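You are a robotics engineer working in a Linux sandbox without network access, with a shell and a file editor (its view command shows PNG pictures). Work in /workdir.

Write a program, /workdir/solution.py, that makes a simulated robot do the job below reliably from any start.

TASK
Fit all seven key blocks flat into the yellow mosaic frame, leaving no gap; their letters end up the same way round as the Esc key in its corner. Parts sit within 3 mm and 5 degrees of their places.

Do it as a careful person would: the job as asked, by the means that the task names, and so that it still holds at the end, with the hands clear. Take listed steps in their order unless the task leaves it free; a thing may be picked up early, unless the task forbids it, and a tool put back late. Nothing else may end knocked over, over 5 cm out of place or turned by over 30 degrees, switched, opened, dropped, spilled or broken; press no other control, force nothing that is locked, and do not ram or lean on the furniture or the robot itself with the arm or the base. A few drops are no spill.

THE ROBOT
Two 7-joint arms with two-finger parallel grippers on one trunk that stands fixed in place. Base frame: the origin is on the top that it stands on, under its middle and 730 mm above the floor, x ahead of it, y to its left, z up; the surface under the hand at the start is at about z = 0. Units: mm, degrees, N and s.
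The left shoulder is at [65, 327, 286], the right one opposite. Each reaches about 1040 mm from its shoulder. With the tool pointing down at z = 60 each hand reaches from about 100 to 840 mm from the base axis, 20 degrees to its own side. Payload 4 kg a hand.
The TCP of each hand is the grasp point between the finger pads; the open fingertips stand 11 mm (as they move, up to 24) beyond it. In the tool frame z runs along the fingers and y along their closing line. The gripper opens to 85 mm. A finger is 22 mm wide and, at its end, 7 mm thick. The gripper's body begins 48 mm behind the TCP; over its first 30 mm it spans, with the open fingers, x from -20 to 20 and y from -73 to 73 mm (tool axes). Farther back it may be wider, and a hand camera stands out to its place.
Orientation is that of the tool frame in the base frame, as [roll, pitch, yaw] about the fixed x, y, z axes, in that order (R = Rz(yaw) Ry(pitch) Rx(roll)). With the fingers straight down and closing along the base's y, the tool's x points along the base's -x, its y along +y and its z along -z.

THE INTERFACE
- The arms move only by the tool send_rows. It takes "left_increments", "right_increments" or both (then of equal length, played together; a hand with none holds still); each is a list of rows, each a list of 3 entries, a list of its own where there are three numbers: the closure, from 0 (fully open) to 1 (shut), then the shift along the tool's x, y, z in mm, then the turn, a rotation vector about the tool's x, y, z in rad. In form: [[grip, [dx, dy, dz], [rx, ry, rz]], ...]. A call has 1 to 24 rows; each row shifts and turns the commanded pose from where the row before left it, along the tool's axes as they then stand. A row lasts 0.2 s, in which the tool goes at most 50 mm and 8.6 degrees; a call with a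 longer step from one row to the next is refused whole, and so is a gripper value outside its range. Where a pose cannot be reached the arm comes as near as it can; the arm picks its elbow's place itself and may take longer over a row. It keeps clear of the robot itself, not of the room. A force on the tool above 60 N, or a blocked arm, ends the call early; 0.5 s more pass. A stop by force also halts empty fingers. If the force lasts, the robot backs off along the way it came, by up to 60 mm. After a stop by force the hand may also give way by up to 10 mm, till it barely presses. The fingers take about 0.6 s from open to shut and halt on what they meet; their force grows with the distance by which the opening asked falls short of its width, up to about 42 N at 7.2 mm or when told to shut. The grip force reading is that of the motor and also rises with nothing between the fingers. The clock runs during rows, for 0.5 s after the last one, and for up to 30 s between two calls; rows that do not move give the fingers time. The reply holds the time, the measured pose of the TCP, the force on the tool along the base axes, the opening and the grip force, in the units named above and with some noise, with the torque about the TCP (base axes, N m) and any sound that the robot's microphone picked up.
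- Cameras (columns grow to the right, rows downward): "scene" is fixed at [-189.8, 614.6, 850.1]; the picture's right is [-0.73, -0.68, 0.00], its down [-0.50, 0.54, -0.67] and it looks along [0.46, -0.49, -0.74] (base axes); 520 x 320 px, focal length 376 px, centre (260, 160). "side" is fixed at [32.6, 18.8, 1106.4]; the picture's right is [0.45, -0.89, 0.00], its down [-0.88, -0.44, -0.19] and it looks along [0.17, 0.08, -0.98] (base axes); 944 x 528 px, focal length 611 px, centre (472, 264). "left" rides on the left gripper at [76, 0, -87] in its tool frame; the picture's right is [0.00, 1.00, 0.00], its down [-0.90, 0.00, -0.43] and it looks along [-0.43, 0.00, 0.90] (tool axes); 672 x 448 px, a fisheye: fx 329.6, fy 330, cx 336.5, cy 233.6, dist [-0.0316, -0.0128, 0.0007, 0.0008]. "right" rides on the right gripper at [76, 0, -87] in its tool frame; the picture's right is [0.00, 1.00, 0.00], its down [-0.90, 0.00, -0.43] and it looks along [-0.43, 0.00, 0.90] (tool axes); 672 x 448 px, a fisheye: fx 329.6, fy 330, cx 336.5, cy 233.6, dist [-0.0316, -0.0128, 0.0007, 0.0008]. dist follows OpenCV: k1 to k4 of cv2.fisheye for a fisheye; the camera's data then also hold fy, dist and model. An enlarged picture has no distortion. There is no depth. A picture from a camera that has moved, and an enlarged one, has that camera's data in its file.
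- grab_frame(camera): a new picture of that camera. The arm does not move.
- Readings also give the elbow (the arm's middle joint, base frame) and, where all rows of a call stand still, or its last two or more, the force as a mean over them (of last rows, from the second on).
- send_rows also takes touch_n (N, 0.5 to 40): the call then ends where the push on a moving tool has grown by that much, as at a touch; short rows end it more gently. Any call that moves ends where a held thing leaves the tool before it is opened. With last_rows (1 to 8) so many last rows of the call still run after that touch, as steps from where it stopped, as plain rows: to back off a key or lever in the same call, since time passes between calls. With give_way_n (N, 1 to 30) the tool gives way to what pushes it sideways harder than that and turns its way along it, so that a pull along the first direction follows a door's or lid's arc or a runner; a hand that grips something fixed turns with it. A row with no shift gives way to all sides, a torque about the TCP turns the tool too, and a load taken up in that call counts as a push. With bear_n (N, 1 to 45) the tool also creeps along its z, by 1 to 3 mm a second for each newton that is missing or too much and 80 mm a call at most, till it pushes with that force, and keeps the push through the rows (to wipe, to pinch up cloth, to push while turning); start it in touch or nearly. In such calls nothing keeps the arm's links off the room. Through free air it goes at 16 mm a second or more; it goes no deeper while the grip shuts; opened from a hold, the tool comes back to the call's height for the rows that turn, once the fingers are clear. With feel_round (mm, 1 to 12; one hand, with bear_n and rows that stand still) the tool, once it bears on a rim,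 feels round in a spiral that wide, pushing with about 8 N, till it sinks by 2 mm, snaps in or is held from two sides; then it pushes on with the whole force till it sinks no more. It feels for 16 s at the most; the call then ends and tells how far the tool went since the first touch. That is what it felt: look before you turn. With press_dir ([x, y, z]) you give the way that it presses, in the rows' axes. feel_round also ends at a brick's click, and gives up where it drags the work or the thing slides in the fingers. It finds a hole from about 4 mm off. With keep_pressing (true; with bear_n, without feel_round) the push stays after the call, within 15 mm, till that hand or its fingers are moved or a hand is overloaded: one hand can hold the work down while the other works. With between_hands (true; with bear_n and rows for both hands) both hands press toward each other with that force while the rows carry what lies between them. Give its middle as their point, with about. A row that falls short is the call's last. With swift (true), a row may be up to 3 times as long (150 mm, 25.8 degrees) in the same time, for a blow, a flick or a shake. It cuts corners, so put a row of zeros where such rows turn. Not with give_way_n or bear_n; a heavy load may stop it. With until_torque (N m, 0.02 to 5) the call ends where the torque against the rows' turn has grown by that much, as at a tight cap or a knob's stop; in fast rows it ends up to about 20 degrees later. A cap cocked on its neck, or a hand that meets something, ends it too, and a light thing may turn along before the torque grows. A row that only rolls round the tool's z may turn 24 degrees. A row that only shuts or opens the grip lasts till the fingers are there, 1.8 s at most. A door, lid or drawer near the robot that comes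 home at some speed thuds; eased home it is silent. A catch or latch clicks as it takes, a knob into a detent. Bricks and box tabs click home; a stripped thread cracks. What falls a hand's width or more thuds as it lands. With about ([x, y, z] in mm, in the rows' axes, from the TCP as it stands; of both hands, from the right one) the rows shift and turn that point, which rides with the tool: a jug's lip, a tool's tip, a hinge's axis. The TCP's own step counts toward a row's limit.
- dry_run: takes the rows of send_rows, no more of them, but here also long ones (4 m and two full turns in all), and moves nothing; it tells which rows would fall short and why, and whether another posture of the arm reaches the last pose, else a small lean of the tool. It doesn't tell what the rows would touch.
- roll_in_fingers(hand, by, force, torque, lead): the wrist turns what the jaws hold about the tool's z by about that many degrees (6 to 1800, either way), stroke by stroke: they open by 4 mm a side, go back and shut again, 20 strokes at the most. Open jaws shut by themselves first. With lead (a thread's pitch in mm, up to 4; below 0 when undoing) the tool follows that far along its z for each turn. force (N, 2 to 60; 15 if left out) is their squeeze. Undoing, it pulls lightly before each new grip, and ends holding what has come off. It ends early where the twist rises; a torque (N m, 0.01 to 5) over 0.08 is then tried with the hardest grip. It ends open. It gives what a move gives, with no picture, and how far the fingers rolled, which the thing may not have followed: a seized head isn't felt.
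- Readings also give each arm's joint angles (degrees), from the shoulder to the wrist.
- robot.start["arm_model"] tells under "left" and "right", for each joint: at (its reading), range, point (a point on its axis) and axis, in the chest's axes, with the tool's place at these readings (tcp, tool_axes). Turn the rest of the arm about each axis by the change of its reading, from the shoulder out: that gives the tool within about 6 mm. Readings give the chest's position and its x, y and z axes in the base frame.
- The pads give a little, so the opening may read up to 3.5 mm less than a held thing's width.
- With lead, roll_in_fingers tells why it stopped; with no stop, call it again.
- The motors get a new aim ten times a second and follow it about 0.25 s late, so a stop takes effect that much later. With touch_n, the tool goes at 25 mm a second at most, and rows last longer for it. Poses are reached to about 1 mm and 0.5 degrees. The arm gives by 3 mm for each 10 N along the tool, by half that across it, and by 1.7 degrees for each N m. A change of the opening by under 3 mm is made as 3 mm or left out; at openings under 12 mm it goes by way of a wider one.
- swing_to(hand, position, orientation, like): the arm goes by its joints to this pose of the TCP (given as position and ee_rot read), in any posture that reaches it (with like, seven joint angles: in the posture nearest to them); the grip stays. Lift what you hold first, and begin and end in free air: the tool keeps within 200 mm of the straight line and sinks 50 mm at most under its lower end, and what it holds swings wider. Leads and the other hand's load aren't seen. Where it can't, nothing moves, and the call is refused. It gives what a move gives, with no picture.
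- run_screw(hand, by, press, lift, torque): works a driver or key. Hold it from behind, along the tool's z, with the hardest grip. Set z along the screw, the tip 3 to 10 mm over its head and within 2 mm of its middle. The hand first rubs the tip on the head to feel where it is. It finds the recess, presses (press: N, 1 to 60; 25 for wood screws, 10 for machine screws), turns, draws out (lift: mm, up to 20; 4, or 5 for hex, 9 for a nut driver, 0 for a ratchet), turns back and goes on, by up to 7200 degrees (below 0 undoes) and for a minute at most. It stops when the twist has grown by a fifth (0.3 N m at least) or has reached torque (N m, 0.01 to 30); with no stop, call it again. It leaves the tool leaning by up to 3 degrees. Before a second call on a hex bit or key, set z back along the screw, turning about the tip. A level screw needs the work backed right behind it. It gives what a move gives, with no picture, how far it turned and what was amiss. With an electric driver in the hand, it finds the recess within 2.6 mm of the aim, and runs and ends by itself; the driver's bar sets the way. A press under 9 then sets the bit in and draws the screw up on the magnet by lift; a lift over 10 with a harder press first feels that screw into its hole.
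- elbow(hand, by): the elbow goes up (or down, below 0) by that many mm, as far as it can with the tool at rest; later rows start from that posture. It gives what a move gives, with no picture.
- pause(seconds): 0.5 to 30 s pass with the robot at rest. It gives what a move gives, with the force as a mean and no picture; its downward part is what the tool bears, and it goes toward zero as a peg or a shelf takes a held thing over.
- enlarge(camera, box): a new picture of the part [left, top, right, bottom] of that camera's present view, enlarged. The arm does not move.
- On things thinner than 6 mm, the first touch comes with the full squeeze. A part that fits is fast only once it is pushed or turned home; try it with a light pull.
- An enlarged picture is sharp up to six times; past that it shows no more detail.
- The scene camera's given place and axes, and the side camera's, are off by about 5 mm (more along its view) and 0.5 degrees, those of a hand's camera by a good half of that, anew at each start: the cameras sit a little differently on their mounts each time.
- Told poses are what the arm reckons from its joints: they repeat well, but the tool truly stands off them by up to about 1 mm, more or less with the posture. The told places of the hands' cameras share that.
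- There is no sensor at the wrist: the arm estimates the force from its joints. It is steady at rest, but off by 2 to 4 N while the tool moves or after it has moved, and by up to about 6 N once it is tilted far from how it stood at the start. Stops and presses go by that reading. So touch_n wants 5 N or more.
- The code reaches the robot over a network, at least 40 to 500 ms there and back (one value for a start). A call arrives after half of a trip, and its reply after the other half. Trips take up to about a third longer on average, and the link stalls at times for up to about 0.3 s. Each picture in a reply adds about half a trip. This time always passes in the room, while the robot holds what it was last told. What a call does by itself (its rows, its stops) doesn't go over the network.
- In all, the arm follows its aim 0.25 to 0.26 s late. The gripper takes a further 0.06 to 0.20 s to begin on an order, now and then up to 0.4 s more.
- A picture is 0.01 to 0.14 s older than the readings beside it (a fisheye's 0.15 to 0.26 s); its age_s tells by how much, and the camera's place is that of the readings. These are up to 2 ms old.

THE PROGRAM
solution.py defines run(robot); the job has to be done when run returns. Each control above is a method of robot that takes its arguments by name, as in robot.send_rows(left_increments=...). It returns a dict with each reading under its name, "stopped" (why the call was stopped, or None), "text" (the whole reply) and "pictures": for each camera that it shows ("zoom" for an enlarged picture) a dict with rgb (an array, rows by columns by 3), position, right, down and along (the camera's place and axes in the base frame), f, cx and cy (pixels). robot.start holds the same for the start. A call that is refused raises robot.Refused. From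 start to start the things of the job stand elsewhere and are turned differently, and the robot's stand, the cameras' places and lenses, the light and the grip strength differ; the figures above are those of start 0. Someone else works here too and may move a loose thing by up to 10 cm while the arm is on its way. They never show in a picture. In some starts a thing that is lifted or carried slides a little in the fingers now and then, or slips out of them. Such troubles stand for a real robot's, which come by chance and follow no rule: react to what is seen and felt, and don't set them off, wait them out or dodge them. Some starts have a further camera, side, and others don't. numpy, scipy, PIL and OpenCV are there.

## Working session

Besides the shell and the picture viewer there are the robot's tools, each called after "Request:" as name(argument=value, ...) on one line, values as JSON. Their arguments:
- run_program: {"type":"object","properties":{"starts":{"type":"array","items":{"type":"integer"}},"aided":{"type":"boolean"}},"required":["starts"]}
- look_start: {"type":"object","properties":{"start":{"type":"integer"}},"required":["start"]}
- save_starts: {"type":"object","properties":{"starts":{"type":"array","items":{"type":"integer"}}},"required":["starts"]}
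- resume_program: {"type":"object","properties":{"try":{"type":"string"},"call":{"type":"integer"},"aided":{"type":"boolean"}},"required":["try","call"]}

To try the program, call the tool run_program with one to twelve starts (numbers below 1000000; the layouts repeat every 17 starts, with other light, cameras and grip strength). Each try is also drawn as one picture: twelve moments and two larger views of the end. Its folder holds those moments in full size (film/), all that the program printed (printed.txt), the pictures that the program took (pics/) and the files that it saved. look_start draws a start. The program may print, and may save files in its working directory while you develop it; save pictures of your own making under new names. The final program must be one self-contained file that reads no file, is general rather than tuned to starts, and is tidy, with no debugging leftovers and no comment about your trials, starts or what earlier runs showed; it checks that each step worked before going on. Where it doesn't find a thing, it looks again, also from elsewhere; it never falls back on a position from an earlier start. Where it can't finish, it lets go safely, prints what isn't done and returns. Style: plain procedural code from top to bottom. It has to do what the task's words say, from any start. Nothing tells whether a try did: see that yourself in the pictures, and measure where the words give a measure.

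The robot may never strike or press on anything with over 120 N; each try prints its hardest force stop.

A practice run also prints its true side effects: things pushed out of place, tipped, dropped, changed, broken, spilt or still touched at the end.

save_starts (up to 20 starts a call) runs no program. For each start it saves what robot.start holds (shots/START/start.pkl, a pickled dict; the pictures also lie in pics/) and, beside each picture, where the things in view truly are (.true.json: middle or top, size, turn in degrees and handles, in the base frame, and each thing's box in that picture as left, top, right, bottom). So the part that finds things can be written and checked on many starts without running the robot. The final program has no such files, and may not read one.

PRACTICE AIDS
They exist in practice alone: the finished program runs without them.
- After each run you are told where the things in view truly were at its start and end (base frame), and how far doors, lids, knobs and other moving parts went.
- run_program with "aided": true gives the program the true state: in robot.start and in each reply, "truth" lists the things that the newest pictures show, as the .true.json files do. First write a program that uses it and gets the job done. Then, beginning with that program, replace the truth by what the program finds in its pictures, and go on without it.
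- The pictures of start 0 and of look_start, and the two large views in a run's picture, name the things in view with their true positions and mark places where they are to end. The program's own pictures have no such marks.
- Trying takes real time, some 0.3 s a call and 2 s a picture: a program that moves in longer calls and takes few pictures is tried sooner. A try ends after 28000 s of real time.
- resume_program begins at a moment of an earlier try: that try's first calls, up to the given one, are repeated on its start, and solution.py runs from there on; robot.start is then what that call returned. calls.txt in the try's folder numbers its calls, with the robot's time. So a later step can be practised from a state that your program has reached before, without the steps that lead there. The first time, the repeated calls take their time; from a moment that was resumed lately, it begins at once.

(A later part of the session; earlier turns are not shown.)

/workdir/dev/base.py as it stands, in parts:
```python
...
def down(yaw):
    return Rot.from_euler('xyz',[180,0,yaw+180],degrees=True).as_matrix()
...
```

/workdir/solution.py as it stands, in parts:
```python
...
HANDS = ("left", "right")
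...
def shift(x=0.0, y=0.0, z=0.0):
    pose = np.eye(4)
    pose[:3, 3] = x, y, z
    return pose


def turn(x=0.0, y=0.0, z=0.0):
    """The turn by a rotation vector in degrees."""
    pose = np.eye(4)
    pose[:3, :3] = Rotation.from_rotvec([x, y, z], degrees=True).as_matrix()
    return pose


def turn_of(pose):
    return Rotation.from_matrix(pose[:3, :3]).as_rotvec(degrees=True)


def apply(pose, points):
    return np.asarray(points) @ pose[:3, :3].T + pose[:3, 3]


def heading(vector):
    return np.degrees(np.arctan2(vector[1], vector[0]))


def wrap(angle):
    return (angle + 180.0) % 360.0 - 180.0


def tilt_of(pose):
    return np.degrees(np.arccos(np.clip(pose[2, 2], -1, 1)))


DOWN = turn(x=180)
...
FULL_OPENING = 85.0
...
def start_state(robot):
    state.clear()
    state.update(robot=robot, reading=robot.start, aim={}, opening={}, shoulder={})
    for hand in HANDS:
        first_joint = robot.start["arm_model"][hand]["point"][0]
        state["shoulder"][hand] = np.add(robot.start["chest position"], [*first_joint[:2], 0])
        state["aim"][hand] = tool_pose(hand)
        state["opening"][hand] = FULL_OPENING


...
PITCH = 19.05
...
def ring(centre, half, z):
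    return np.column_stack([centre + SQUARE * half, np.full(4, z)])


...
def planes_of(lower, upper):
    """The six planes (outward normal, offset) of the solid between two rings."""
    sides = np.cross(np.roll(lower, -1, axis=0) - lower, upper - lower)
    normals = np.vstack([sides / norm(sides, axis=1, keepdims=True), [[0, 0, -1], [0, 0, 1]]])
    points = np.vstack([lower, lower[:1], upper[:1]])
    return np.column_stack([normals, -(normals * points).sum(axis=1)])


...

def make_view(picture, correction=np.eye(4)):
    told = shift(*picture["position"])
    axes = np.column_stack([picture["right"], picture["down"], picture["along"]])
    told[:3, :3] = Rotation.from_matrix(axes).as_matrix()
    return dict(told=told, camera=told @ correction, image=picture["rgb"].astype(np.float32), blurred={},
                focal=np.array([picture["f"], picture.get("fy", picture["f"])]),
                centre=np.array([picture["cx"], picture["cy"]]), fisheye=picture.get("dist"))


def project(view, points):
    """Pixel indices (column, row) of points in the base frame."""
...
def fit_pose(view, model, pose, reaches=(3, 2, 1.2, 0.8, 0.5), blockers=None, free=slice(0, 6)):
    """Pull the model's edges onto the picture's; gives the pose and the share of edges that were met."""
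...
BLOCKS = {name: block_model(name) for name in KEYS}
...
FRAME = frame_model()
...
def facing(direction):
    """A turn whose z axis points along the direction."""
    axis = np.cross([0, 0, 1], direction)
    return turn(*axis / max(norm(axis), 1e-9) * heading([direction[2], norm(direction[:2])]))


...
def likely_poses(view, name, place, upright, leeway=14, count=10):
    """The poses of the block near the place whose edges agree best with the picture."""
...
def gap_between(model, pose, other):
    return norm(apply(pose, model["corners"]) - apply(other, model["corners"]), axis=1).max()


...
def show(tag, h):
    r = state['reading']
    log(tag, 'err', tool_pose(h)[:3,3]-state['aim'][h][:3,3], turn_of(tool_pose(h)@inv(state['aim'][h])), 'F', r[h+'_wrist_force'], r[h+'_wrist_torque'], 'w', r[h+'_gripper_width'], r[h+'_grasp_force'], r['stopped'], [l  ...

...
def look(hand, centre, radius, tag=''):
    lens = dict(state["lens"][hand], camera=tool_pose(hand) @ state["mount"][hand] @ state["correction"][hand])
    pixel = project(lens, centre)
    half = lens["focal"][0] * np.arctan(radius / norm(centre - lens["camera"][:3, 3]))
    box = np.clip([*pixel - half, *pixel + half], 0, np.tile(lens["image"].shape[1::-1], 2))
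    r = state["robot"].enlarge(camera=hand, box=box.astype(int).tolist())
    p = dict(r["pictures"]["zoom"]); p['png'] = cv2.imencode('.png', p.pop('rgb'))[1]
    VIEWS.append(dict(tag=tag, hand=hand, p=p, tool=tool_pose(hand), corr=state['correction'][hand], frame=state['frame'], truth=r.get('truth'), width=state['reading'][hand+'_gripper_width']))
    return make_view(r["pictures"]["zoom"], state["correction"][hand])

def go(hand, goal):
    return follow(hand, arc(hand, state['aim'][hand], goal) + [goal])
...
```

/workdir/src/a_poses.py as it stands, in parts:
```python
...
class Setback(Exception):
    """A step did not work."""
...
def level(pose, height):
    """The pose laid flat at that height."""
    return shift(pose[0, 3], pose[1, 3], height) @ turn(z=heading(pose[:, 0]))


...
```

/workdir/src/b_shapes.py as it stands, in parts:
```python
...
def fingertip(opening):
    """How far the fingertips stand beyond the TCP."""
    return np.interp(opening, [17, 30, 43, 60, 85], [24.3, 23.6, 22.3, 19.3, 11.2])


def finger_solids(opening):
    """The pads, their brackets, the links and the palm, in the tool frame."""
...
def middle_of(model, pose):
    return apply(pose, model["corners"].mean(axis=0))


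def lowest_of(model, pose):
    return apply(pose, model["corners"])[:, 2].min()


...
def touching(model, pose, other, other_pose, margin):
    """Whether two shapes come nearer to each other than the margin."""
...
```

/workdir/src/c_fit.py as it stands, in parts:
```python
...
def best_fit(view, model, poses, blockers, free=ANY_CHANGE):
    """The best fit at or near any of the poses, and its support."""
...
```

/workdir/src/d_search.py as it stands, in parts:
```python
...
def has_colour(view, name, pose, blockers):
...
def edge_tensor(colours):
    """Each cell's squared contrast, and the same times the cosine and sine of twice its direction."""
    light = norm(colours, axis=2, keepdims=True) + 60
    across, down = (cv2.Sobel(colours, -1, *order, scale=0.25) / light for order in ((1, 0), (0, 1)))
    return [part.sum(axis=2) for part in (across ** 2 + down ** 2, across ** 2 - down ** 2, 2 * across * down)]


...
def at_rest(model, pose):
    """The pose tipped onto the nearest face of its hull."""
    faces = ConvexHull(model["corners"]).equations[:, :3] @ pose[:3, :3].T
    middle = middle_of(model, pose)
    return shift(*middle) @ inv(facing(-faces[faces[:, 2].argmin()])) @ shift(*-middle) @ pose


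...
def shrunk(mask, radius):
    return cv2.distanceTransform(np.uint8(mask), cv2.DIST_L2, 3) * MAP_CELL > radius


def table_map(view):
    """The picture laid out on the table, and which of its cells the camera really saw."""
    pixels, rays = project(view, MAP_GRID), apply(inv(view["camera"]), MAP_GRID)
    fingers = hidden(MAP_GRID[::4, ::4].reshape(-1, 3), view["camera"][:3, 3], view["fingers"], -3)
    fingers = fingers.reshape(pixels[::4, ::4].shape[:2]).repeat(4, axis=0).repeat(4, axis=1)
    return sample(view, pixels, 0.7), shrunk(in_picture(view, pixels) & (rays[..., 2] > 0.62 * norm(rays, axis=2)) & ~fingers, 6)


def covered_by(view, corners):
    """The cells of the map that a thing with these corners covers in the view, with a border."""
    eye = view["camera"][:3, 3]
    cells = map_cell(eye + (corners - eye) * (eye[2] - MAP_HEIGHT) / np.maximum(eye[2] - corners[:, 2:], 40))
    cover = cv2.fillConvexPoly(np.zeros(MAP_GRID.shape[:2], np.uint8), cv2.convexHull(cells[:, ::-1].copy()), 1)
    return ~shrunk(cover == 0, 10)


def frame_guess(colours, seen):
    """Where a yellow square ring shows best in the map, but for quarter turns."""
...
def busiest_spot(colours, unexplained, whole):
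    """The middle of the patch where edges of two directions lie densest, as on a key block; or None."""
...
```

```bash
cd /workdir/src; cat > e_motion.py <<'E'


# ---------------------------------------------------------------- moving the arms

UPPER_ARM, FOREARM, WRIST_TO_TCP = 421.0, 314.3, 309.5
CARRY_HEIGHT = 58.0
TOUCH = 8.0


def tool_pose(hand):
    pose = shift(*state["reading"][hand + "_position"])
    pose[:3, :3] = Rotation.from_euler("xyz", state["reading"][hand + "_ee_rot"], degrees=True).as_matrix()
    return pose


def wrist_of(hand, tool):
    """The wrist, seen from the shoulder."""
    return apply(tool, [0, 0, -WRIST_TO_TCP]) - state["shoulder"][hand]


def posture(hand, tool):
    """The joint angles that give this tool pose with the elbow up."""
    wrist = wrist_of(hand, tool)
    elbow = np.arccos(np.clip((wrist @ wrist - UPPER_ARM ** 2 - FOREARM ** 2) / (2 * UPPER_ARM * FOREARM), -1, 1))
    raised = heading([wrist[2], norm(wrist[:2])]) - heading([UPPER_ARM + FOREARM * np.cos(elbow), FOREARM * np.sin(elbow)])
    rest = inv(turn(z=heading(wrist)) @ turn(y=raised + np.degrees(elbow))) @ tool @ turn(z=180)
    roll, bend, spin = heading(rest[:2, 2]), tilt_of(rest), heading([-rest[2, 0], rest[2, 1]])
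    if abs(roll) > 90:
        roll, bend, spin = wrap(roll + 180), -bend, wrap(spin + 180)
    side = 1 if hand == "left" else -1
    return np.array([-side * heading(wrist), raised, 0, np.degrees(elbow), side * roll, bend, side * spin])


def to_polar(hand, tool):
    """Bearing and distance of the wrist from the shoulder, height of the TCP, two leans and the tool's spin."""
    wrist = wrist_of(hand, tool)
    upright = turn(z=-heading(wrist)) @ tool @ DOWN
    lean = facing(upright[:3, 2])
    return np.array([heading(wrist), norm(wrist[:2]), tool[2, 3], *turn_of(lean)[:2], heading((inv(lean) @ upright)[:, 0])])


def from_polar(hand, polar):
    bearing, distance, height, lean_x, lean_y, spin = polar
    tool = (shift(*state["shoulder"][hand]) @ turn(z=bearing) @ shift(x=distance)
            @ turn(lean_x, lean_y) @ turn(z=spin) @ DOWN @ shift(z=WRIST_TO_TCP))
    tool[2, 3] = height
    return tool


def lifted(tool, load=None):
    """The tool pose, raised till the hand and its load (name, pose in the tool frame) clear all on the table."""
    lowest = lowest_of(GRIPPER[TAKING_OPENING], tool)
    if load is not None:
        lowest = min(lowest, lowest_of(BLOCKS[load[0]], tool @ load[1]))
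    return shift(z=max(0.0, CARRY_HEIGHT - lowest)) @ tool


def line(start, goal, step=42.0):
    """Poses along the straight way, a row apart."""
    way, twist = goal[:3, 3] - start[:3, 3], turn_of(inv(start) @ goal)
    count = int(max(norm(way) / step, norm(twist) / 7.5)) + 1
    return [shift(*way * k / count) @ start @ turn(*twist * k / count) for k in range(1, count + 1)]


def arc(hand, start, goal, load=None):
    """Poses along a way round the shoulder, clear of the table, that keeps the last joint off its limits."""
    first, last = to_polar(hand, start), to_polar(hand, goal)
    count = 1
    while True:
        poses = [lifted(from_polar(hand, polar), load) for polar in np.linspace(first, last, count + 1)]
        if all(len(line(*pair)) == 1 for pair in zip(poses, poses[1:])):
            return line(start, poses[0]) + poses[1:]
        count += 1 + count // 8


def rows_of(hand, start, poses):
    steps = [inv(before) @ after for before, after in zip([start] + poses, poses)]
    closure = 1 - state["opening"][hand] / FULL_OPENING
    return {hand + "_increments": [[closure, step[:3, 3].tolist(), np.radians(turn_of(step)).tolist()] for step in steps]}


def follow(hand, poses, **options):
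    """Send the hand through the poses and let it come to rest; tells whether it went all the way."""
    poses = poses + poses[-1:]
    for first in range(0, len(poses), 24):
        part = poses[first:first + 24]
        state["reading"] = state["robot"].send_rows(**rows_of(hand, state["aim"][hand], part), **options)
        state["aim"][hand] = part[-1]
        error = inv(part[-1]) @ tool_pose(hand)
        show(hand, len(part), options)  # dev
        if state["reading"]["stopped"] or norm(error[:3, 3]) > 10 or norm(turn_of(error)) > 3:
            state["aim"][hand] = tool_pose(hand)
            return False
    return True


def can_follow(hand, poses):
    """Whether the robot itself finds the way open."""
    stride = len(poses) // 24 + 1
    try:
        reply = state["robot"].dry_run(**rows_of(hand, state["aim"][hand], poses[::-stride][::-1]))
    except state["robot"].Refused as refusal:  # dev
        log("dry run refused", refusal); return True  # dev
    except state["robot"].Refused:
        return True
    log("dry run", reply["text"][:200])  # dev
    return "fall short" not in reply["text"]


def move(hand, poses):
    if not follow(hand, poses):
        raise Setback(state["reading"]["stopped"] or "the arm fell short")


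def travel(hand, goal):
    move(hand, arc(hand, state["aim"][hand], goal, state["load"]))


def rise(hand):
    move(hand, line(state["aim"][hand], lifted(state["aim"][hand], state["load"])))


def feel_to(hand, goal):
    """Go slowly to the goal from where the tool is measured to be; tells whether it came there untouched."""
    state["aim"][hand] = tool_pose(hand)
    return follow(hand, line(state["aim"][hand], goal, 4.0), touch_n=TOUCH)


def set_opening(hand, opening):
    state["opening"][hand] = opening
    move(hand, [state["aim"][hand]])


def straighten(hand):
    """Bring the arm into its elbow-up posture with the tool where it is."""
    tool = state["aim"][hand]
    angles = Rotation.from_matrix(tool[:3, :3]).as_euler("xyz", degrees=True)
    state["reading"] = state["robot"].swing_to(hand=hand, position=tool[:3, 3].tolist(), orientation=angles.tolist(),
                                               like=posture(hand, tool).tolist())
    show(hand, "swing", {})  # dev
    if state["reading"]["stopped"]:
        state["aim"][hand] = tool_pose(hand)
        raise Setback(state["reading"]["stopped"])


def strain(hand, tool):
    """How awkward a tool pose is for the arm; infinite out of reach, at the robot's body or toward the walls."""
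    reach, spin = norm(wrist_of(hand, tool)), abs(to_polar(hand, tool)[5])
    bend = posture(hand, tool)[5]
    corners = apply(tool, GRIPPER[TAKING_OPENING]["corners"])[:, :2]
    if (not 252 < reach < 725 or spin > 168 or abs(bend) > 110
            or (state["room"] is not None and (corners @ state["room"][:, :2].T + state["room"][:, 2]).max() > 150)
            or min(norm(corners - post, axis=1).min() for post in state["posts"]) < 60):
        return np.inf
    return max(0, 280 - reach) / 4 + max(0, reach - 680) / 4 + max(0, spin - 140) / 4 + max(0, 5 - bend) / 4


def view_pose(hand, target, spin, height):
    """A tool pose from which the camera sees the target past the fingers."""
    bearing = heading(target - state["shoulder"][hand])
    options = [(abs(lean) + abs(tried - spin) / 10 + abs(side) / 20,
                shift(*target) @ turn(z=bearing + side) @ turn(y=lean) @ turn(z=tried - side) @ DOWN @ shift(-15, 0, -height))
               for lean in (0, 8, -8, 16, -16, 26, -26) for side in (0, 60, -60) for tried in (spin, 0, 90, -90, 135, -135)]
    cost, tool = min(((cost + strain(hand, tool), tool) for cost, tool in options), key=lambda option: option[0])
    if cost == np.inf:
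        raise Setback("the place is out of reach")
    return tool


def spin_of(hand):
    return to_polar(hand, state["aim"][hand])[5]


def park(hand):
    """Take the hand up and out of the other one's way."""
    away_from = [state["shoulder"][other] for other in HANDS if other != hand]
    away_from += [] if state["frame"] is None else [state["frame"][:3, 3]]
    options = [from_polar(hand, [bearing, 280, 470, 0, 0, np.clip(spin_of(hand), -135, 135)]) for bearing in range(-60, 61, 15)]
    travel(hand, max(options, key=lambda tool: min(norm(tool[:2, 3] - point[:2]) for point in away_from) - strain(hand, tool)))
E
cat > f_look.py <<'E'


# ---------------------------------------------------------------- looking

LEAST_SUPPORT, SURE_SUPPORT = 0.42, 0.6


def place_of(name):
    column, row = LAYOUT[name][0]
    return state["frame"] @ shift((column - 2.5) * PITCH, (2.5 - row) * PITCH, WELL_FLOOR)


def known_things(but=None):
    """The shapes and poses of the frame and the blocks, as far as they are known."""
    things = {name: (BLOCKS[name], pose) for name, pose in state["loose"].items()}
    things.update({name: (BLOCKS[name], place_of(name)) for name in state["placed"]})
    if state["frame"] is not None:
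        things["frame"] = FRAME, state["frame"]
    return [thing for name, thing in things.items() if name != but]


def blockers(view, name, spot):
    """The solids that may hide parts of the named thing at that spot."""
    near = [model["planes"] @ inv(pose) for model, pose in known_things(name) if norm(pose[:2, 3] - spot[:2]) < 130]
    return np.concatenate([view["fingers"], view["load"], *near])


def hand_view(hand, picture):
    view = make_view(picture, state["correction"].get(hand, np.eye(4)))
    fingers = [planes_of(*solid) for solid in finger_solids(state["reading"][hand + "_gripper_width"])]
    view.update(fingers=np.array(fingers) @ inv(tool_pose(hand)), load=np.zeros((0, 6, 4)))
    if state["load"] is not None:
        view["load"] = BLOCKS[state["load"][0]]["planes"] @ inv(tool_pose(hand) @ state["load"][1])
    keep(hand, picture, view)  # dev
    return view


def wide_view(hand):
    return hand_view(hand, state["robot"].grab_frame(camera=hand)["pictures"][hand])


def close_view(hand, spot, radius):
    """An enlarged picture of what lies within the radius of the spot."""
    camera = tool_pose(hand) @ state["mount"][hand] @ state["correction"].get(hand, np.eye(4))
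    lens = dict(state["lens"][hand], camera=camera)
    size = np.array(lens["image"].shape[1::-1])
    half = lens["focal"][0] * np.arctan(radius / norm(spot - camera[:3, 3]))
    pixel = np.clip(project(lens, spot), 0, size)
    box = np.clip([pixel - half, pixel + half], 0, size).astype(int).ravel().tolist()
    return hand_view(hand, state["robot"].enlarge(camera=hand, box=box)["pictures"]["zoom"])


def fit_frame(view, guess, free, turns=(0,)):
    """The frame's pose near the guess or one of its turns, or None."""
    cover = blockers(view, "frame", guess[:3, 3])
    rough = fit_pose(view, FRAME, guess, cover, free, (7, 5, 3, 2))[0]
    pose, support = best_fit(view, FRAME, [start @ turn(z=angle) for start in (guess, rough) for angle in turns], cover, free)
    log("frame", support, six(inv(guess) @ pose))  # dev
    return pose if support > LEAST_SUPPORT and abs(pose[2, 3]) < 25 and tilt_of(pose) < 5 else None


def find_frame(hand, colours, seen):
    """Look for the frame in a map. Its Esc key tells its way round, or else its last pose when there are keys in it."""
    guess, turns = frame_guess(colours, seen), (0, 90, 180, 270)
    if state["placed"]:
        guess = min((guess @ turn(z=angle) for angle in turns), key=lambda pose: norm(turn_of(inv(pose) @ state["frame"])))
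        turns = (0,)
    pose = fit_frame(close_view(hand, guess[:3, 3], 135), guess, ANY_CHANGE, turns)
    if pose is not None:
        state["frame"] = level(pose, 0)
    return pose is not None


def track_frame(hand):
    """Bring the frame's pose up to date; gives the view, or None if the frame has been moved."""
    view = close_view(hand, state["frame"][:3, 3], 135)
    pose = fit_frame(view, state["frame"], FLAT_CHANGE)
    if pose is None:
        if not find_frame(hand, *table_map(wide_view(hand))):
            state["frame_lost"] = True
            raise Setback("the frame is not where it was")
        return None
    moved, state["frame"] = gap_between(FRAME, level(pose, 0), state["frame"]), level(pose, 0)
    return view if moved < 12 else None


def calibrate(hand):
    """Find how the camera sits on the hand, from three sides of the frame."""
    sights = []
    side = np.copysign(1, spin_of(hand))
    for spin in (120 * side, 0, -120 * side):
        travel(hand, view_pose(hand, state["frame"][:3, 3], spin, 150))
        view = close_view(hand, state["frame"][:3, 3], 140)
        pose = fit_frame(view, state["frame"], ANY_CHANGE)
        if pose is None:
            state["frame_lost"] = True
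            raise Setback("the frame is not where it was")
        sights.append((view["told"], inv(view["camera"]) @ pose))

    def misses(guess):
        correction, frame = shift(*guess[:3]) @ turn(*guess[3:6]), shift(*guess[6:8]) @ turn(z=guess[8])
        errors = [inv(frame) @ told @ correction @ sight for told, sight in sights]
        return np.concatenate([guess[:3] / 3, guess[3:6] / 0.4] + [[*error[:3, 3] / 0.5, *turn_of(error) / 0.1] for error in errors])

    result = least_squares(misses, [0] * 6 + [*state["frame"][:2, 3], heading(state["frame"][:, 0])])
    log("calibration", result.x, result.fun[6:])  # dev
    state["frame"] = shift(*result.x[6:8]) @ turn(z=result.x[8])
    if abs(result.fun[6:]).max() > 5:
        raise Setback("the views of the frame do not agree")
    state["correction"][hand] = shift(*result.x[:3]) @ turn(*result.x[3:6])


def engage(hand):
    """Make this hand the one that works, with the other out of its way."""
    if state["active"] != hand:
        park(HANDS[hand == "left"])
        state["active"] = hand


def find_block(view, names, spot, expected=()):
    """Which of the named blocks lies near the spot: (name, pose, support), or None."""
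    found = [(None, None, LEAST_SUPPORT)]
    for upright in (True, False):
        for name in names:
            model, cover = BLOCKS[name], blockers(view, name, spot)
            poses = [pose for pose in likely_poses(view, name, spot, upright) + list(expected) if has_colour(view, name, pose, cover)]
            if poses:
                pose, support = best_fit(view, model, poses + [at_rest(model, poses[0])], cover)
                free = not any(touching(model, pose, BLOCKS[other], place_of(other), -3) for other in state["placed"])
                log("   try", name, upright, support, free, lowest_of(model, pose))  # dev
                if free and -20 < lowest_of(model, pose) < 50 and has_colour(view, name, pose, cover):
                    found.append((name, pose, support))
        best = max(found, key=lambda entry: entry[2])
        if best[2] > SURE_SUPPORT:
            break
    log("found", best[0], best[2], spot, best[0] and (middle_of(BLOCKS[best[0]], best[1]), heading(best[1][:, 0]), tilt_of(best[1])))  # dev
    return best if best[0] else None


def missing_blocks():
    return [name for name in LAYOUT if name not in state["placed"] and name not in state["loose"]]


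def scan(hand):
    """Look for all that is missing in a wide picture."""
    view = wide_view(hand)
    colours, seen = table_map(view)
    state["plain"] |= seen & (cv2.GaussianBlur(edge_tensor(colours)[0], (0, 0), 1) < 0.1 ** 2)
    if state["frame_lost"] and find_frame(hand, colours, seen):
        state["frame_lost"] = False
    eye = view["camera"][:3, 3]
    whole = shrunk(seen, 30) & (norm(MAP_GRID - eye, axis=2) < 1.6 * eye[2])
    unexplained = seen & (MAP_GRID[..., 0] > 0)
    for corners in ([apply(pose, model["corners"]) for model, pose in known_things()]
                    + [np.vstack([ring(post, 45, 0), ring(post, 45, 150)]) for post in state["posts"]]):
        unexplained &= ~covered_by(view, corners)
    for _ in range(10):
        spot = busiest_spot(colours, unexplained, whole) if missing_blocks() else None
        if spot is None:
            break
        found = find_block(close_view(hand, spot, 72), [name for name in LAYOUT if name not in state["placed"]], spot)
        unexplained &= norm(MAP_GRID - spot, axis=2) > 30
        if found and (found[0] not in state["loose"] or found[2] > SURE_SUPPORT):
            state["loose"][found[0]] = found[1]
            unexplained &= ~covered_by(view, apply(found[1], BLOCKS[found[0]]["corners"]))


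def comb_frame(hand, name):
    """Look for a block on and in the frame, where it does not stand out."""
    travel(hand, view_pose(hand, state["frame"][:3, 3], spin_of(hand), 220))
    view = close_view(hand, state["frame"][:3, 3], 135)
    spots = [apply(state["frame"], [x, y, 35]) for x, y in itertools.product((-72, -24, 24, 72), repeat=2)]
    found = [entry for entry in (find_block(view, [name], spot) for spot in spots) if entry]
    if found:
        state["loose"][name] = max(found, key=lambda entry: entry[2])[1]


def nearest_hand(spot):
    return min(HANDS, key=lambda hand: norm(spot[:2] - state["shoulder"][hand][:2]) - 120 * (hand == state["active"]))


def search(name=None):
    """Look from one place after another till the frame and the named block are known."""
    first = state["frame"] if state["frame_lost"] else state["last_seen"].get(name)
    lookouts = [] if first is None else [(first[:3, 3] * [1, 1, 0], 250)]
    lookouts += [(site, 360) for site in state["sites"]]
    for count, ((spot, height), spin) in enumerate(itertools.product(lookouts, (70, -110))):
        if not state["frame_lost"] and name not in missing_blocks():
            return
        hand = nearest_hand(spot)
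        try:
            engage(hand)
            state["opening"][hand] = FULL_OPENING
            travel(hand, view_pose(hand, spot, spin, height))
            scan(hand)
            if count == 1 and name in missing_blocks() and not state["frame_lost"]:
                comb_frame(hand, name)
        except Setback as setback:  # dev
            log("search", setback)  # dev
        except Setback:
            continue
    if state["frame_lost"] or name in missing_blocks():
        raise Setback("the frame is not to be found" if state["frame_lost"] else "it is not to be found")


def survey():
    """Look over the table with both hands, and note the room that is known to be free of walls."""
    for hand in HANDS:
        polar = to_polar(hand, state["aim"][hand])
        move(hand, line(state["aim"][hand], from_polar(hand, [polar[0], np.clip(polar[1], 300, 400), 400, 0, 0, np.clip(polar[5], -160, 160)])))
        straighten(hand)
        state["sites"].append(state["aim"][hand][:3, 3] * [1, 1, 0])
    sides = {hand: np.copysign(1, spin_of(hand)) for hand in HANDS}
    for spin, hand in itertools.product((150, -30, -120, 60), HANDS):
        if state["frame_lost"] or missing_blocks():
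            travel(hand, from_polar(hand, [*to_polar(hand, state["aim"][hand])[:5], spin * sides[hand]]))
            scan(hand)
    things = [pose[:3, 3] * [1, 1, 0] for _, pose in known_things()]
    if len(things) > 3:
        state["room"] = ConvexHull([point[:2] for point in things + state["posts"]]).equations
    state["sites"] += things
E
cat > g_plan.py <<'E'


# ---------------------------------------------------------------- choosing a grasp

GRIP_HEIGHT = 20.5
STEEPEST_FIT, STEEPEST_SET_DOWN = 30, 60
STAND_OFF = 75.0


def grasps_of(name):
    """Ways to hold the block by its tall key, the best first: (cost, lean, tool pose in the block's frame)."""
    face = np.array([[x, 0, z] for x in np.arange(-7.5, 8) for z in np.arange(16, 31)])
    grasps = []
    for yaw, lean, offset in itertools.product((0, 90, 180, 270), (0, 10, -10, 20, -20, 30, -30, 60, -60, 75, -75, 90, -90),
                                               (0, 3.5, -3.5, 6, -6)):
        tip = shift(offset, 0, GRIP_HEIGHT + 12 * abs(np.sin(np.radians(lean)))) @ turn(y=lean) @ DOWN
        on_pad = apply(inv(tip), face)
        area = np.sum((abs(on_pad[:, 0]) < 11) & (on_pad[:, 2] < 0))
        grasp = turn(z=yaw) @ tip @ shift(z=-fingertip(KEY_WIDTH))
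        in_sight = np.sum(BLOCKS[name]["keys"] @ turn(z=yaw)[:2, 0] > 1)
        if area > 55 and not touching(GRIPPER[TAKING_OPENING], grasp, BLOCKS[name], np.eye(4), 1.0):
            grasps.append((abs(lean) / 3 + abs(offset) - area / 12 - 8 * min(in_sight, 2), lean, grasp))
    return sorted(grasps, key=lambda entry: entry[0])


def has_room(model, pose, name, margin):
    """Whether the shape keeps the margin from all known things but the named block."""
    return not any(touching(model, pose, *thing, margin) for thing in known_things(name))


def cost_to_take(hand, name, pose, grasp):
    tool, gripper = pose @ grasp, GRIPPER[TAKING_OPENING]
    cost = strain(hand, tool) + strain(hand, tool @ shift(z=-STAND_OFF)) + tilt_of(tool @ DOWN) / 10
    if (cost == np.inf or tilt_of(tool @ DOWN) > 65 or lowest_of(gripper, tool) < lowest_of(BLOCKS[name], pose) + 3
            or not has_room(gripper, tool, name, 1.0)):
        return np.inf
    return cost + 15 * (not has_room(gripper, tool, name, 2.5))


def cost_to_fit(hand, name, grasp):
    tool, gripper = place_of(name) @ grasp, GRIPPER[LEAVING_OPENING]
    cost = strain(hand, tool)
    if cost == np.inf or not has_room(gripper, tool, name, 0.5):
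        return np.inf
    return cost + 15 * (not has_room(gripper, tool, name, 1.5))


def free_spots():
    """Plain places between the robot and the things where a block can be set down."""
    spots = MAP_GRID[::16, ::16][shrunk(state["plain"], 55)[::16, ::16]] * [1, 1, 0]
    if state["room"] is not None:
        spots = spots[(spots[:, :2] @ state["room"][:, :2].T + state["room"][:, 2]).max(axis=1) < 40]
    return [spot for spot in spots if all(norm(apply(pose, model["corners"])[:, :2] - spot[:2], axis=1).min() > 75
                                          for model, pose in known_things())]


def set_downs(hand, name, lean, grasp, fitting):
    """Poses (with their costs) to set the block down in, so that one of the fitting grasps can take it from there."""
    tipped = turn(y=np.clip(lean, -STEEPEST_SET_DOWN, STEEPEST_SET_DOWN)) @ DOWN @ inv(grasp)
    tipped = shift(*-middle_of(BLOCKS[name], tipped)[:2], -lowest_of(BLOCKS[name], tipped)) @ tipped
    if lowest_of(GRIPPER[TAKING_OPENING], tipped @ grasp) < 12:
        return []
    options = []
    spots = sorted(free_spots(), key=lambda spot: norm(spot - state["loose"][name][:3, 3]))
    for spot, yaw in itertools.product(spots[::len(spots) // 40 + 1], range(0, 360, 30)):
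        pose = shift(*spot) @ turn(z=yaw) @ tipped
        cost = strain(hand, pose @ grasp)
        if cost < np.inf:
            cost += min(cost_after + strain(other, level(pose, 0) @ after) for cost_after, other, after in fitting)
            options.append((cost + tilt_of(pose) / 3 + norm(spot - state["loose"][name][:3, 3]) / 50, pose))
    options = sorted((option for option in options if option[0] < np.inf), key=lambda option: option[0])
    roomy = (option for option in options if has_room(GRIPPER[TAKING_OPENING], shift(z=-5) @ option[1] @ grasp, name, 10))
    return list(itertools.islice(roomy, 3))


def plans_for(hand, name, direct):
    """Ways to move the block, the best first: (cost, grasp, pose to set it down in, or None for its place)."""
    pose, grasps = state["loose"][name], state["grasps"][name]
    takes = [(cost + cost_to_take(hand, name, pose, grasp), lean, grasp) for cost, lean, grasp in grasps
             if not direct or abs(lean) <= STEEPEST_FIT]
    takes = sorted((take for take in takes if take[0] < np.inf), key=lambda take: take[0])
    if direct:
        blocked = any(touching(BLOCKS[name], place_of(name), BLOCKS[other], at, 0) for other, at in state["loose"].items() if other != name)
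        plans = [(cost + cost_to_fit(hand, name, grasp), grasp, None) for cost, _, grasp in takes if not blocked]
    else:
        fitting = []
        for other in HANDS:
            options = [(cost + cost_to_fit(other, name, grasp) + 5 * (other != hand), other, grasp)
                       for cost, lean, grasp in grasps if abs(lean) <= STEEPEST_FIT]
            fitting += sorted(options, key=lambda option: option[0])[:3]
        plans = [(cost + more, grasp, goal) for cost, lean, grasp in takes[:4] for more, goal in set_downs(hand, name, lean, grasp, fitting)]
    return sorted((plan for plan in plans if plan[0] < np.inf), key=lambda plan: plan[0])


def choose_plan(name):
    """The hand, grasp and set-down (None for the frame) of the best plan that the robot finds open."""
    hands = sorted(HANDS, key=lambda hand: hand != state["active"])
    for direct, hand in itertools.product((True, False), hands):
        for cost, grasp, goal in plans_for(hand, name, direct)[:12]:
            engage(hand)
            tool, load = state["loose"][name] @ grasp, (name, inv(grasp))
            end = (place_of(name) if goal is None else goal) @ grasp
            way = arc(hand, state["aim"][hand], tool @ shift(z=-STAND_OFF)) + [tool] * 5 + arc(hand, tool, end, load) + [end]
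            log("plan", name, hand, direct, cost, six(grasp), to_polar(hand, tool), to_polar(hand, end))  # dev
            if can_follow(hand, way):
                return hand, grasp, goal
    raise Setback("no hand can take it as it lies")
E
cat > h_act.py <<'E'


# ---------------------------------------------------------------- moving the blocks

SEATED = 3.0
MOST_TRIES = 8


def holds_key(hand):
    return abs(state["reading"][hand + "_gripper_width"] - KEY_WIDTH) < 3.5


def lose(name, pose):
    state["loose"].pop(name, None)
    state["placed"].discard(name)
    state["last_seen"][name] = pose


def look_at(hand, name):
    """Bring a loose block's pose up to date; gives how far it is from where it was thought to be."""
    model, expected = BLOCKS[name], state["loose"][name]
    spot = middle_of(model, expected)
    found = find_block(close_view(hand, spot, 66), [name], spot, [expected])
    if found is None:
        lose(name, expected)
        raise Setback("it is not where it was")
    state["loose"][name] = found[1]
    return gap_between(model, found[1], expected)


def take(hand, name, grasp):
    """Take the block by its tall key, after a last look, and lift it."""
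    state["opening"][hand] = TAKING_OPENING
    travel(hand, state["loose"][name] @ grasp @ shift(z=-STAND_OFF))
    if look_at(hand, name) > 10:
        raise Setback("it has been moved")
    pose = state["loose"][name]
    move(hand, line(state["aim"][hand], pose @ grasp @ shift(z=-32)))
    if not feel_to(hand, pose @ grasp) and norm((inv(pose @ grasp) @ tool_pose(hand))[:3, 3]) > 2.5:
        raise Setback("the fingers met something on their way")
    set_opening(hand, 0.0)
    if not holds_key(hand):
        raise Setback("the fingers did not close on its tall key")
    state["load"], state["taken_from"] = (name, inv(grasp)), state["loose"].pop(name)
    rise(hand)


def measure_load(hand):
    """Find how the block sits in the fingers now."""
    name, held = state["load"]
    model, tool = BLOCKS[name], tool_pose(hand)
    view = close_view(hand, middle_of(model, tool @ held), 62)
    pivot = tool @ shift(z=fingertip(KEY_WIDTH) - 5)
    seeds = [pivot @ turn(y=swing) @ inv(pivot) @ tool @ held for swing in (0, 7, -7, 15, -15)]
    pose, support = best_fit(view, model, seeds, view["fingers"])
    log("held", name, support, six(inv(tool) @ pose @ inv(held) @ shift(z=45)) - [0, 0, 45, 0, 0, 0])  # dev
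    if support < 0.35 or not holds_key(hand):
        raise Setback("it does not sit right in the fingers")
    state["load"] = name, inv(tool) @ pose


def lower_into(hand, seat):
    """Lower the tool to its seat past the tall and the low keys, feeling round if it catches; tells whether it is there."""
    move(hand, line(state["aim"][hand], shift(z=TALL_CAP[-1][1] + 6) @ seat))
    if feel_to(hand, shift(z=LOW_CAP[-1][1] + 3) @ seat):
        feel_to(hand, shift(z=-4) @ seat)
    log("touch", six(inv(seat) @ tool_pose(hand)))  # dev
    if holds_key(hand) and SEATED < tool_pose(hand)[2, 3] - seat[2, 3] < LOW_CAP[-1][1] + 2:
        follow(hand, [state["aim"][hand]], bear_n=12, feel_round=3, press_dir=(-seat[2, :3]).tolist())
        state["aim"][hand] = tool_pose(hand)
        log("felt", six(inv(seat) @ tool_pose(hand)))  # dev
    if not holds_key(hand):
        raise Setback("it slipped out of the fingers")
    return tool_pose(hand)[2, 3] - seat[2, 3] < SEATED


def release(hand, opening):
    set_opening(hand, opening)
    state["load"] = None
    rise(hand)


def fit_in(hand, name):
    """Carry the block to its place in the frame and leave it there."""
    for _ in range(4):
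        travel(hand, place_of(name) @ inv(state["load"][1]))
        measure_load(hand)
        if track_frame(hand) is None:
            continue
        seat = place_of(name) @ inv(state["load"][1])
        if not has_room(GRIPPER[LEAVING_OPENING], seat, name, -1.0):
            raise Setback("it has slid too far in the fingers")
        if lower_into(hand, seat):
            state["placed"].add(name)
            release(hand, LEAVING_OPENING)
            return
        rise(hand)
    raise Setback("it does not go in")


def put_down(hand):
    """Lower the block to whatever lies below it and let go."""
    name, held = state["load"]
    feel_to(hand, shift(z=-4 - lowest_of(BLOCKS[name], tool_pose(hand) @ held)) @ tool_pose(hand))
    pose = tool_pose(hand) @ held
    state["loose"][name] = level(pose, lowest_of(BLOCKS[name], pose)) if tilt_of(pose) < 40 else pose
    release(hand, TAKING_OPENING)


def check_mosaic(hand):
    """Look at the frame from above; a block that does not lie flat in its place counts as loose again."""
    state["opening"][hand] = FULL_OPENING
    view = None
    for _ in range(2):
        if view is None:
            travel(hand, view_pose(hand, state["frame"][:3, 3], spin_of(hand), 160))
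            view = track_frame(hand)
    if view is None:
        raise Setback("the frame does not keep still")
    for name in [name for name in LAYOUT if name in state["placed"]]:
        model, place = BLOCKS[name], place_of(name)
        cover = blockers(view, name, place[:3, 3])
        pose, support = best_fit(view, model, [place], cover)
        flat, flat_support = fit_pose(view, model, place, cover, ANY_CHANGE[:, [0, 1, 5]])
        log("check", name, support, flat_support, has_colour(view, name, pose, cover), gap_between(model, pose, place), gap_between(model, flat, place), six(inv(place) @ pose))  # dev
        if flat_support > support - 0.06:
            pose = flat
        if support < 0.35 or not has_colour(view, name, pose, cover):
            lose(name, place)
        elif gap_between(model, pose, place) > 3.5:
            state["placed"].remove(name)
            state["loose"][name] = pose
    state["checked"] = True


def ready(hand):
    engage(hand)
    state["opening"][hand] = FULL_OPENING
    if hand not in state["correction"]:
        calibrate(hand)


def move_block(name):
    """Bring the block into its place, or else to a spot from which it can be taken there."""
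    search(name)
    hand = nearest_hand(state["loose"][name][:3, 3])
    ready(hand)
    travel(hand, view_pose(hand, middle_of(BLOCKS[name], state["loose"][name]), spin_of(hand), 120))
    look_at(hand, name)
    hand, grasp, goal = choose_plan(name)
    ready(hand)
    take(hand, name, grasp)
    if goal is None:
        state["checked"] = False
        fit_in(hand, name)
        check_mosaic(hand)
    else:
        travel(hand, goal @ grasp)
        put_down(hand)


def recover():
    """After a setback: put down what is held, and get the working hand open and clear."""
    hand = state["active"]
    if hand is None:
        return
    if state["load"] is not None and not holds_key(hand):
        lose(state["load"][0], tool_pose(hand) @ state["load"][1])
        state["load"] = None
    if state["load"] is not None:
        follow(hand, arc(hand, state["aim"][hand], state["taken_from"] @ inv(state["load"][1]), state["load"]))
        put_down(hand)
    else:
        release(hand, max(TAKING_OPENING, min(state["reading"][hand + "_gripper_width"] + 8, FULL_OPENING)))


def attempt(step, *arguments):
    """Do a step, and recover if it does not work; tells whether it did."""
    try:
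        step(*arguments)
        return True
    except (Setback, state["robot"].Refused) as setback:
        print(f"{' '.join([step.__name__, *arguments])}: {setback}")
        log("SETBACK", step.__name__, arguments, setback)  # dev
    for _ in range(3):
        try:
            recover()
            break
        except (Setback, state["robot"].Refused):
            continue
    return False


def start_state(robot):
    state.clear()
    state.update(robot=robot, reading=robot.start, active=None, load=None, correction={},
                 frame=None, frame_lost=True, loose={}, placed=set(), last_seen={}, checked=True,
                 room=None, sites=[], plain=np.zeros(MAP_GRID.shape[:2], bool))
    state["grasps"] = {name: grasps_of(name) for name in LAYOUT}
    state["aim"] = {hand: tool_pose(hand) for hand in HANDS}
    state["opening"] = {hand: FULL_OPENING for hand in HANDS}
    state["lens"] = {hand: make_view(robot.start["pictures"][hand]) for hand in HANDS}
    state["mount"] = {hand: inv(tool_pose(hand)) @ state["lens"][hand]["told"] for hand in HANDS}
    state["shoulder"] = {hand: np.add(robot.start["chest position"], [*robot.start["arm_model"][hand]["point"][0][:2], 0])
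                         for hand in HANDS}
    state["posts"] = [np.zeros(2)] + [shoulder[:2] for shoulder in state["shoulder"].values()]


def in_frame(name):
    return name in state["loose"] and abs(apply(inv(state["frame"]), state["loose"][name][:3, 3])[:2]).max() < FRAME_HALF + 10


def run(robot):
    start_state(robot)
    attempt(survey)
    tries = dict.fromkeys(LAYOUT, 0)
    if attempt(search):
        while waiting := [name for name in LAYOUT if name not in state["placed"] and tries[name] < MOST_TRIES]:
            name = min(waiting, key=lambda name: (tries[name] // 4, not in_frame(name)))
            tries[name] += 1
            attempt(move_block, name)
            if not state["checked"]:
                attempt(check_mosaic, state["active"])
    if state["active"] is not None:
        attempt(park, state["active"])
    left_over = [name for name in LAYOUT if name not in state["placed"]]
    if left_over:
        print("Not done: these blocks are not in their places:", ", ".join(left_over))
    elif not state["checked"]:
        print("All seven blocks were put in, but the finished mosaic could not be checked.")
    else:
        print("Done: all seven blocks lie flat in the frame.")
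E
cat > z_dev.py <<'E'


import pickle, time, traceback
np.set_printoptions(precision=2, suppress=True, linewidth=250)
DEV = {}
def fmt(x):
    if isinstance(x, (float, np.floating)): return '%.2f' % x
    if isinstance(x, tuple): return '(' + ' '.join(map(fmt, x)) + ')'
    return str(x)
def log(*a):
    if 'log' in DEV: print('%.1f' % state['reading']['clock'], *map(fmt, a), file=DEV['log'], flush=True)
def six(p): return np.array([*p[:3, 3], *turn_of(p)])
def show(h, n, options):
    r = state['reading']
    log('  >', h[0], n, ','.join(options), np.array(r[h + '_position']).round(), 'err', tool_pose(h)[:3, 3] - state['aim'][h][:3, 3], 'q', np.array(r[h + '_joint angles']).astype(int),
        'F', r[h + '_wrist_force'], 'w', r[h + '_gripper_width'], (r['stopped'] or '')[:110])
def keep(hand, picture, view):
    if 'views' not in DEV: return
    p = dict(picture); p['png'] = cv2.imencode('.jpg', p.pop('rgb'), [cv2.IMWRITE_JPEG_QUALITY, 98, cv2.IMWRITE_JPEG_SAMPLING_FACTOR, cv2.IMWRITE_JPEG_SAMPLING_FACTOR_444])[1]
    tag = '/'.join(f.name for f in traceback.extract_stack()[-5:-2])
    log('PIC', len(DEV['views']), tag)
    DEV['views'].append(dict(tag=tag, hand=hand, p=p, tool=tool_pose(hand), reading={k: v for k, v in state['reading'].items() if k not in ('pictures', 'arm_model')},
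        state={k: pickle.loads(pickle.dumps(state[k])) for k in ('frame', 'loose', 'placed', 'load', 'correction', 'room', 'shoulder', 'posts')}))
plain_run = run
def run(robot):
    DEV.update(log=open('log.txt', 'w'), views=[]); t0 = time.time(); c0 = time.process_time()
    try:
        plain_run(robot)
    finally:
        log('real', time.time() - t0, 'cpu', time.process_time() - c0)
        pickle.dump(DEV['views'], open('views.pkl', 'wb'))
E
cat > ../build.sh <<'E'
#!/bin/bash
cd /workdir/src
if [ "$1" = final ]; then cat [a-h]_*.py | grep -v '# dev$' > ../solution.py; else cat [a-h]_*.py z_dev.py > ../solution.py; fi
cd /workdir && python -c "import solution" && wc -l solution.py
E
chmod +x ../build.sh; ../build.sh; cd ..; python - <<'E'
import solution as S,time,pickle
class R: start=pickle.load(open('shots/0/start.pkl','rb'))
t=time.time();S.start_state(R);print(time.time()-t,{k:len(v) for k,v in S.state['grasps'].items()})
for c,l,g in S.state['grasps']['blue']:
    if abs(l)>30: print(round(c,1),l,S.apply(g,[0,0,24.3]),end=';')
E
```

```text
1301 solution.py
0.4599189758300781 {'blue': 172, 'red': 172, 'green': 166, 'grey': 172, 'black': 172, 'orange': 172, 'cream': 172}
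1.8 60 [-3.5   0.   30.89];1.8 -60 [ 3.5   0.   30.89];1.8 60 [ 3.5  -0.   30.89];1.8 -60 [-3.5   0.   30.89];3.2 60 [-6.    0.   30.89];3.2 -60 [ 6.    0.   30.89];3.2 60 [ 6.   -0.   30.89];3.2 -60 [-6.    0.   30.89];5.9 75 [-3.5   0.   32.09];5.9 -75 [ 3.5   0.   32.09];5.9 75 [ 3.5  -0.   32.09];5.9 -75 [-3.5   0.   32.09];7.1 75 [-6.    0.   32.09];7.1 -75 [ 6.    0.   32.09];7.1 75 [ 6.   -0.   32.09];7.1 -75 [-6.    0.   32.09];8.0 90 [ 0.   0.  32.5];8.0 -90 [ 0.   0.  32.5];8.0 90 [ 0.   0.  32.5];8.0 -90 [ 0.   0.  32.5];9.2 90 [-3.5  0.  32.5];9.2 -90 [ 3.5  0.  32.5];9.2 90 [ 3.5 -0.  32.5];9.2 -90 [-3.5  0.  32.5];9.5 90 [-6.   0.  32.5];9.5 -90 [ 6.   0.  32.5];9.5 90 [ 6.  -0.  32.5];9.5 -90 [-6.   0.  32.5];9.8 60 [ 0.    3.5  30.89];9.8 -60 [-0.   -3.5  30.89];11.2 60 [ 0.    6.   30.89];11.2 -60 [-0.   -6.   30.89];13.9 75 [ 0.    3.5  32.09];13.9 -75 [-0.   -3.5  32.09];15.1 75 [ 0.    6.   32.09];15.1 -75 [-0.   -6.   32.09];16.0 90 [ 0.   0.  32.5];16.0 -90 [ 0.   0.  32.5];17.2 90 [ 0.   3.5 32.5];17.2 -90 [-0.  -3.5 32.5];17.5 90 [ 0.   6.  32.5];17.5 -90 [-0.  -6.  32.5];17.8 60 [-0.   -3.5  30.89];17.8 -60 [ 0.    3.5  30.89];19.2 60 [-0.   -6.   30.89];19.2 -60 [ 0.    6.   30.89];21.9 75 [-0.   -3.5  32.09];21.9 -75 [ 0.    3.5  32.09];23.1 75 [-0.   -6.   32.09];23.1 -75 [ 0.    6.   32.09];24.0 90 [ 0.   0.  32.5];24.0 -90 [ 0.   0.  32.5];25.2 90 [-0.  -3.5 32.5];25.2 -90 [ 0.   3.5 32.5];25.5 90 [-0.  -6.  32.5];25.5 -90 [ 0.   6.  32.5];
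```

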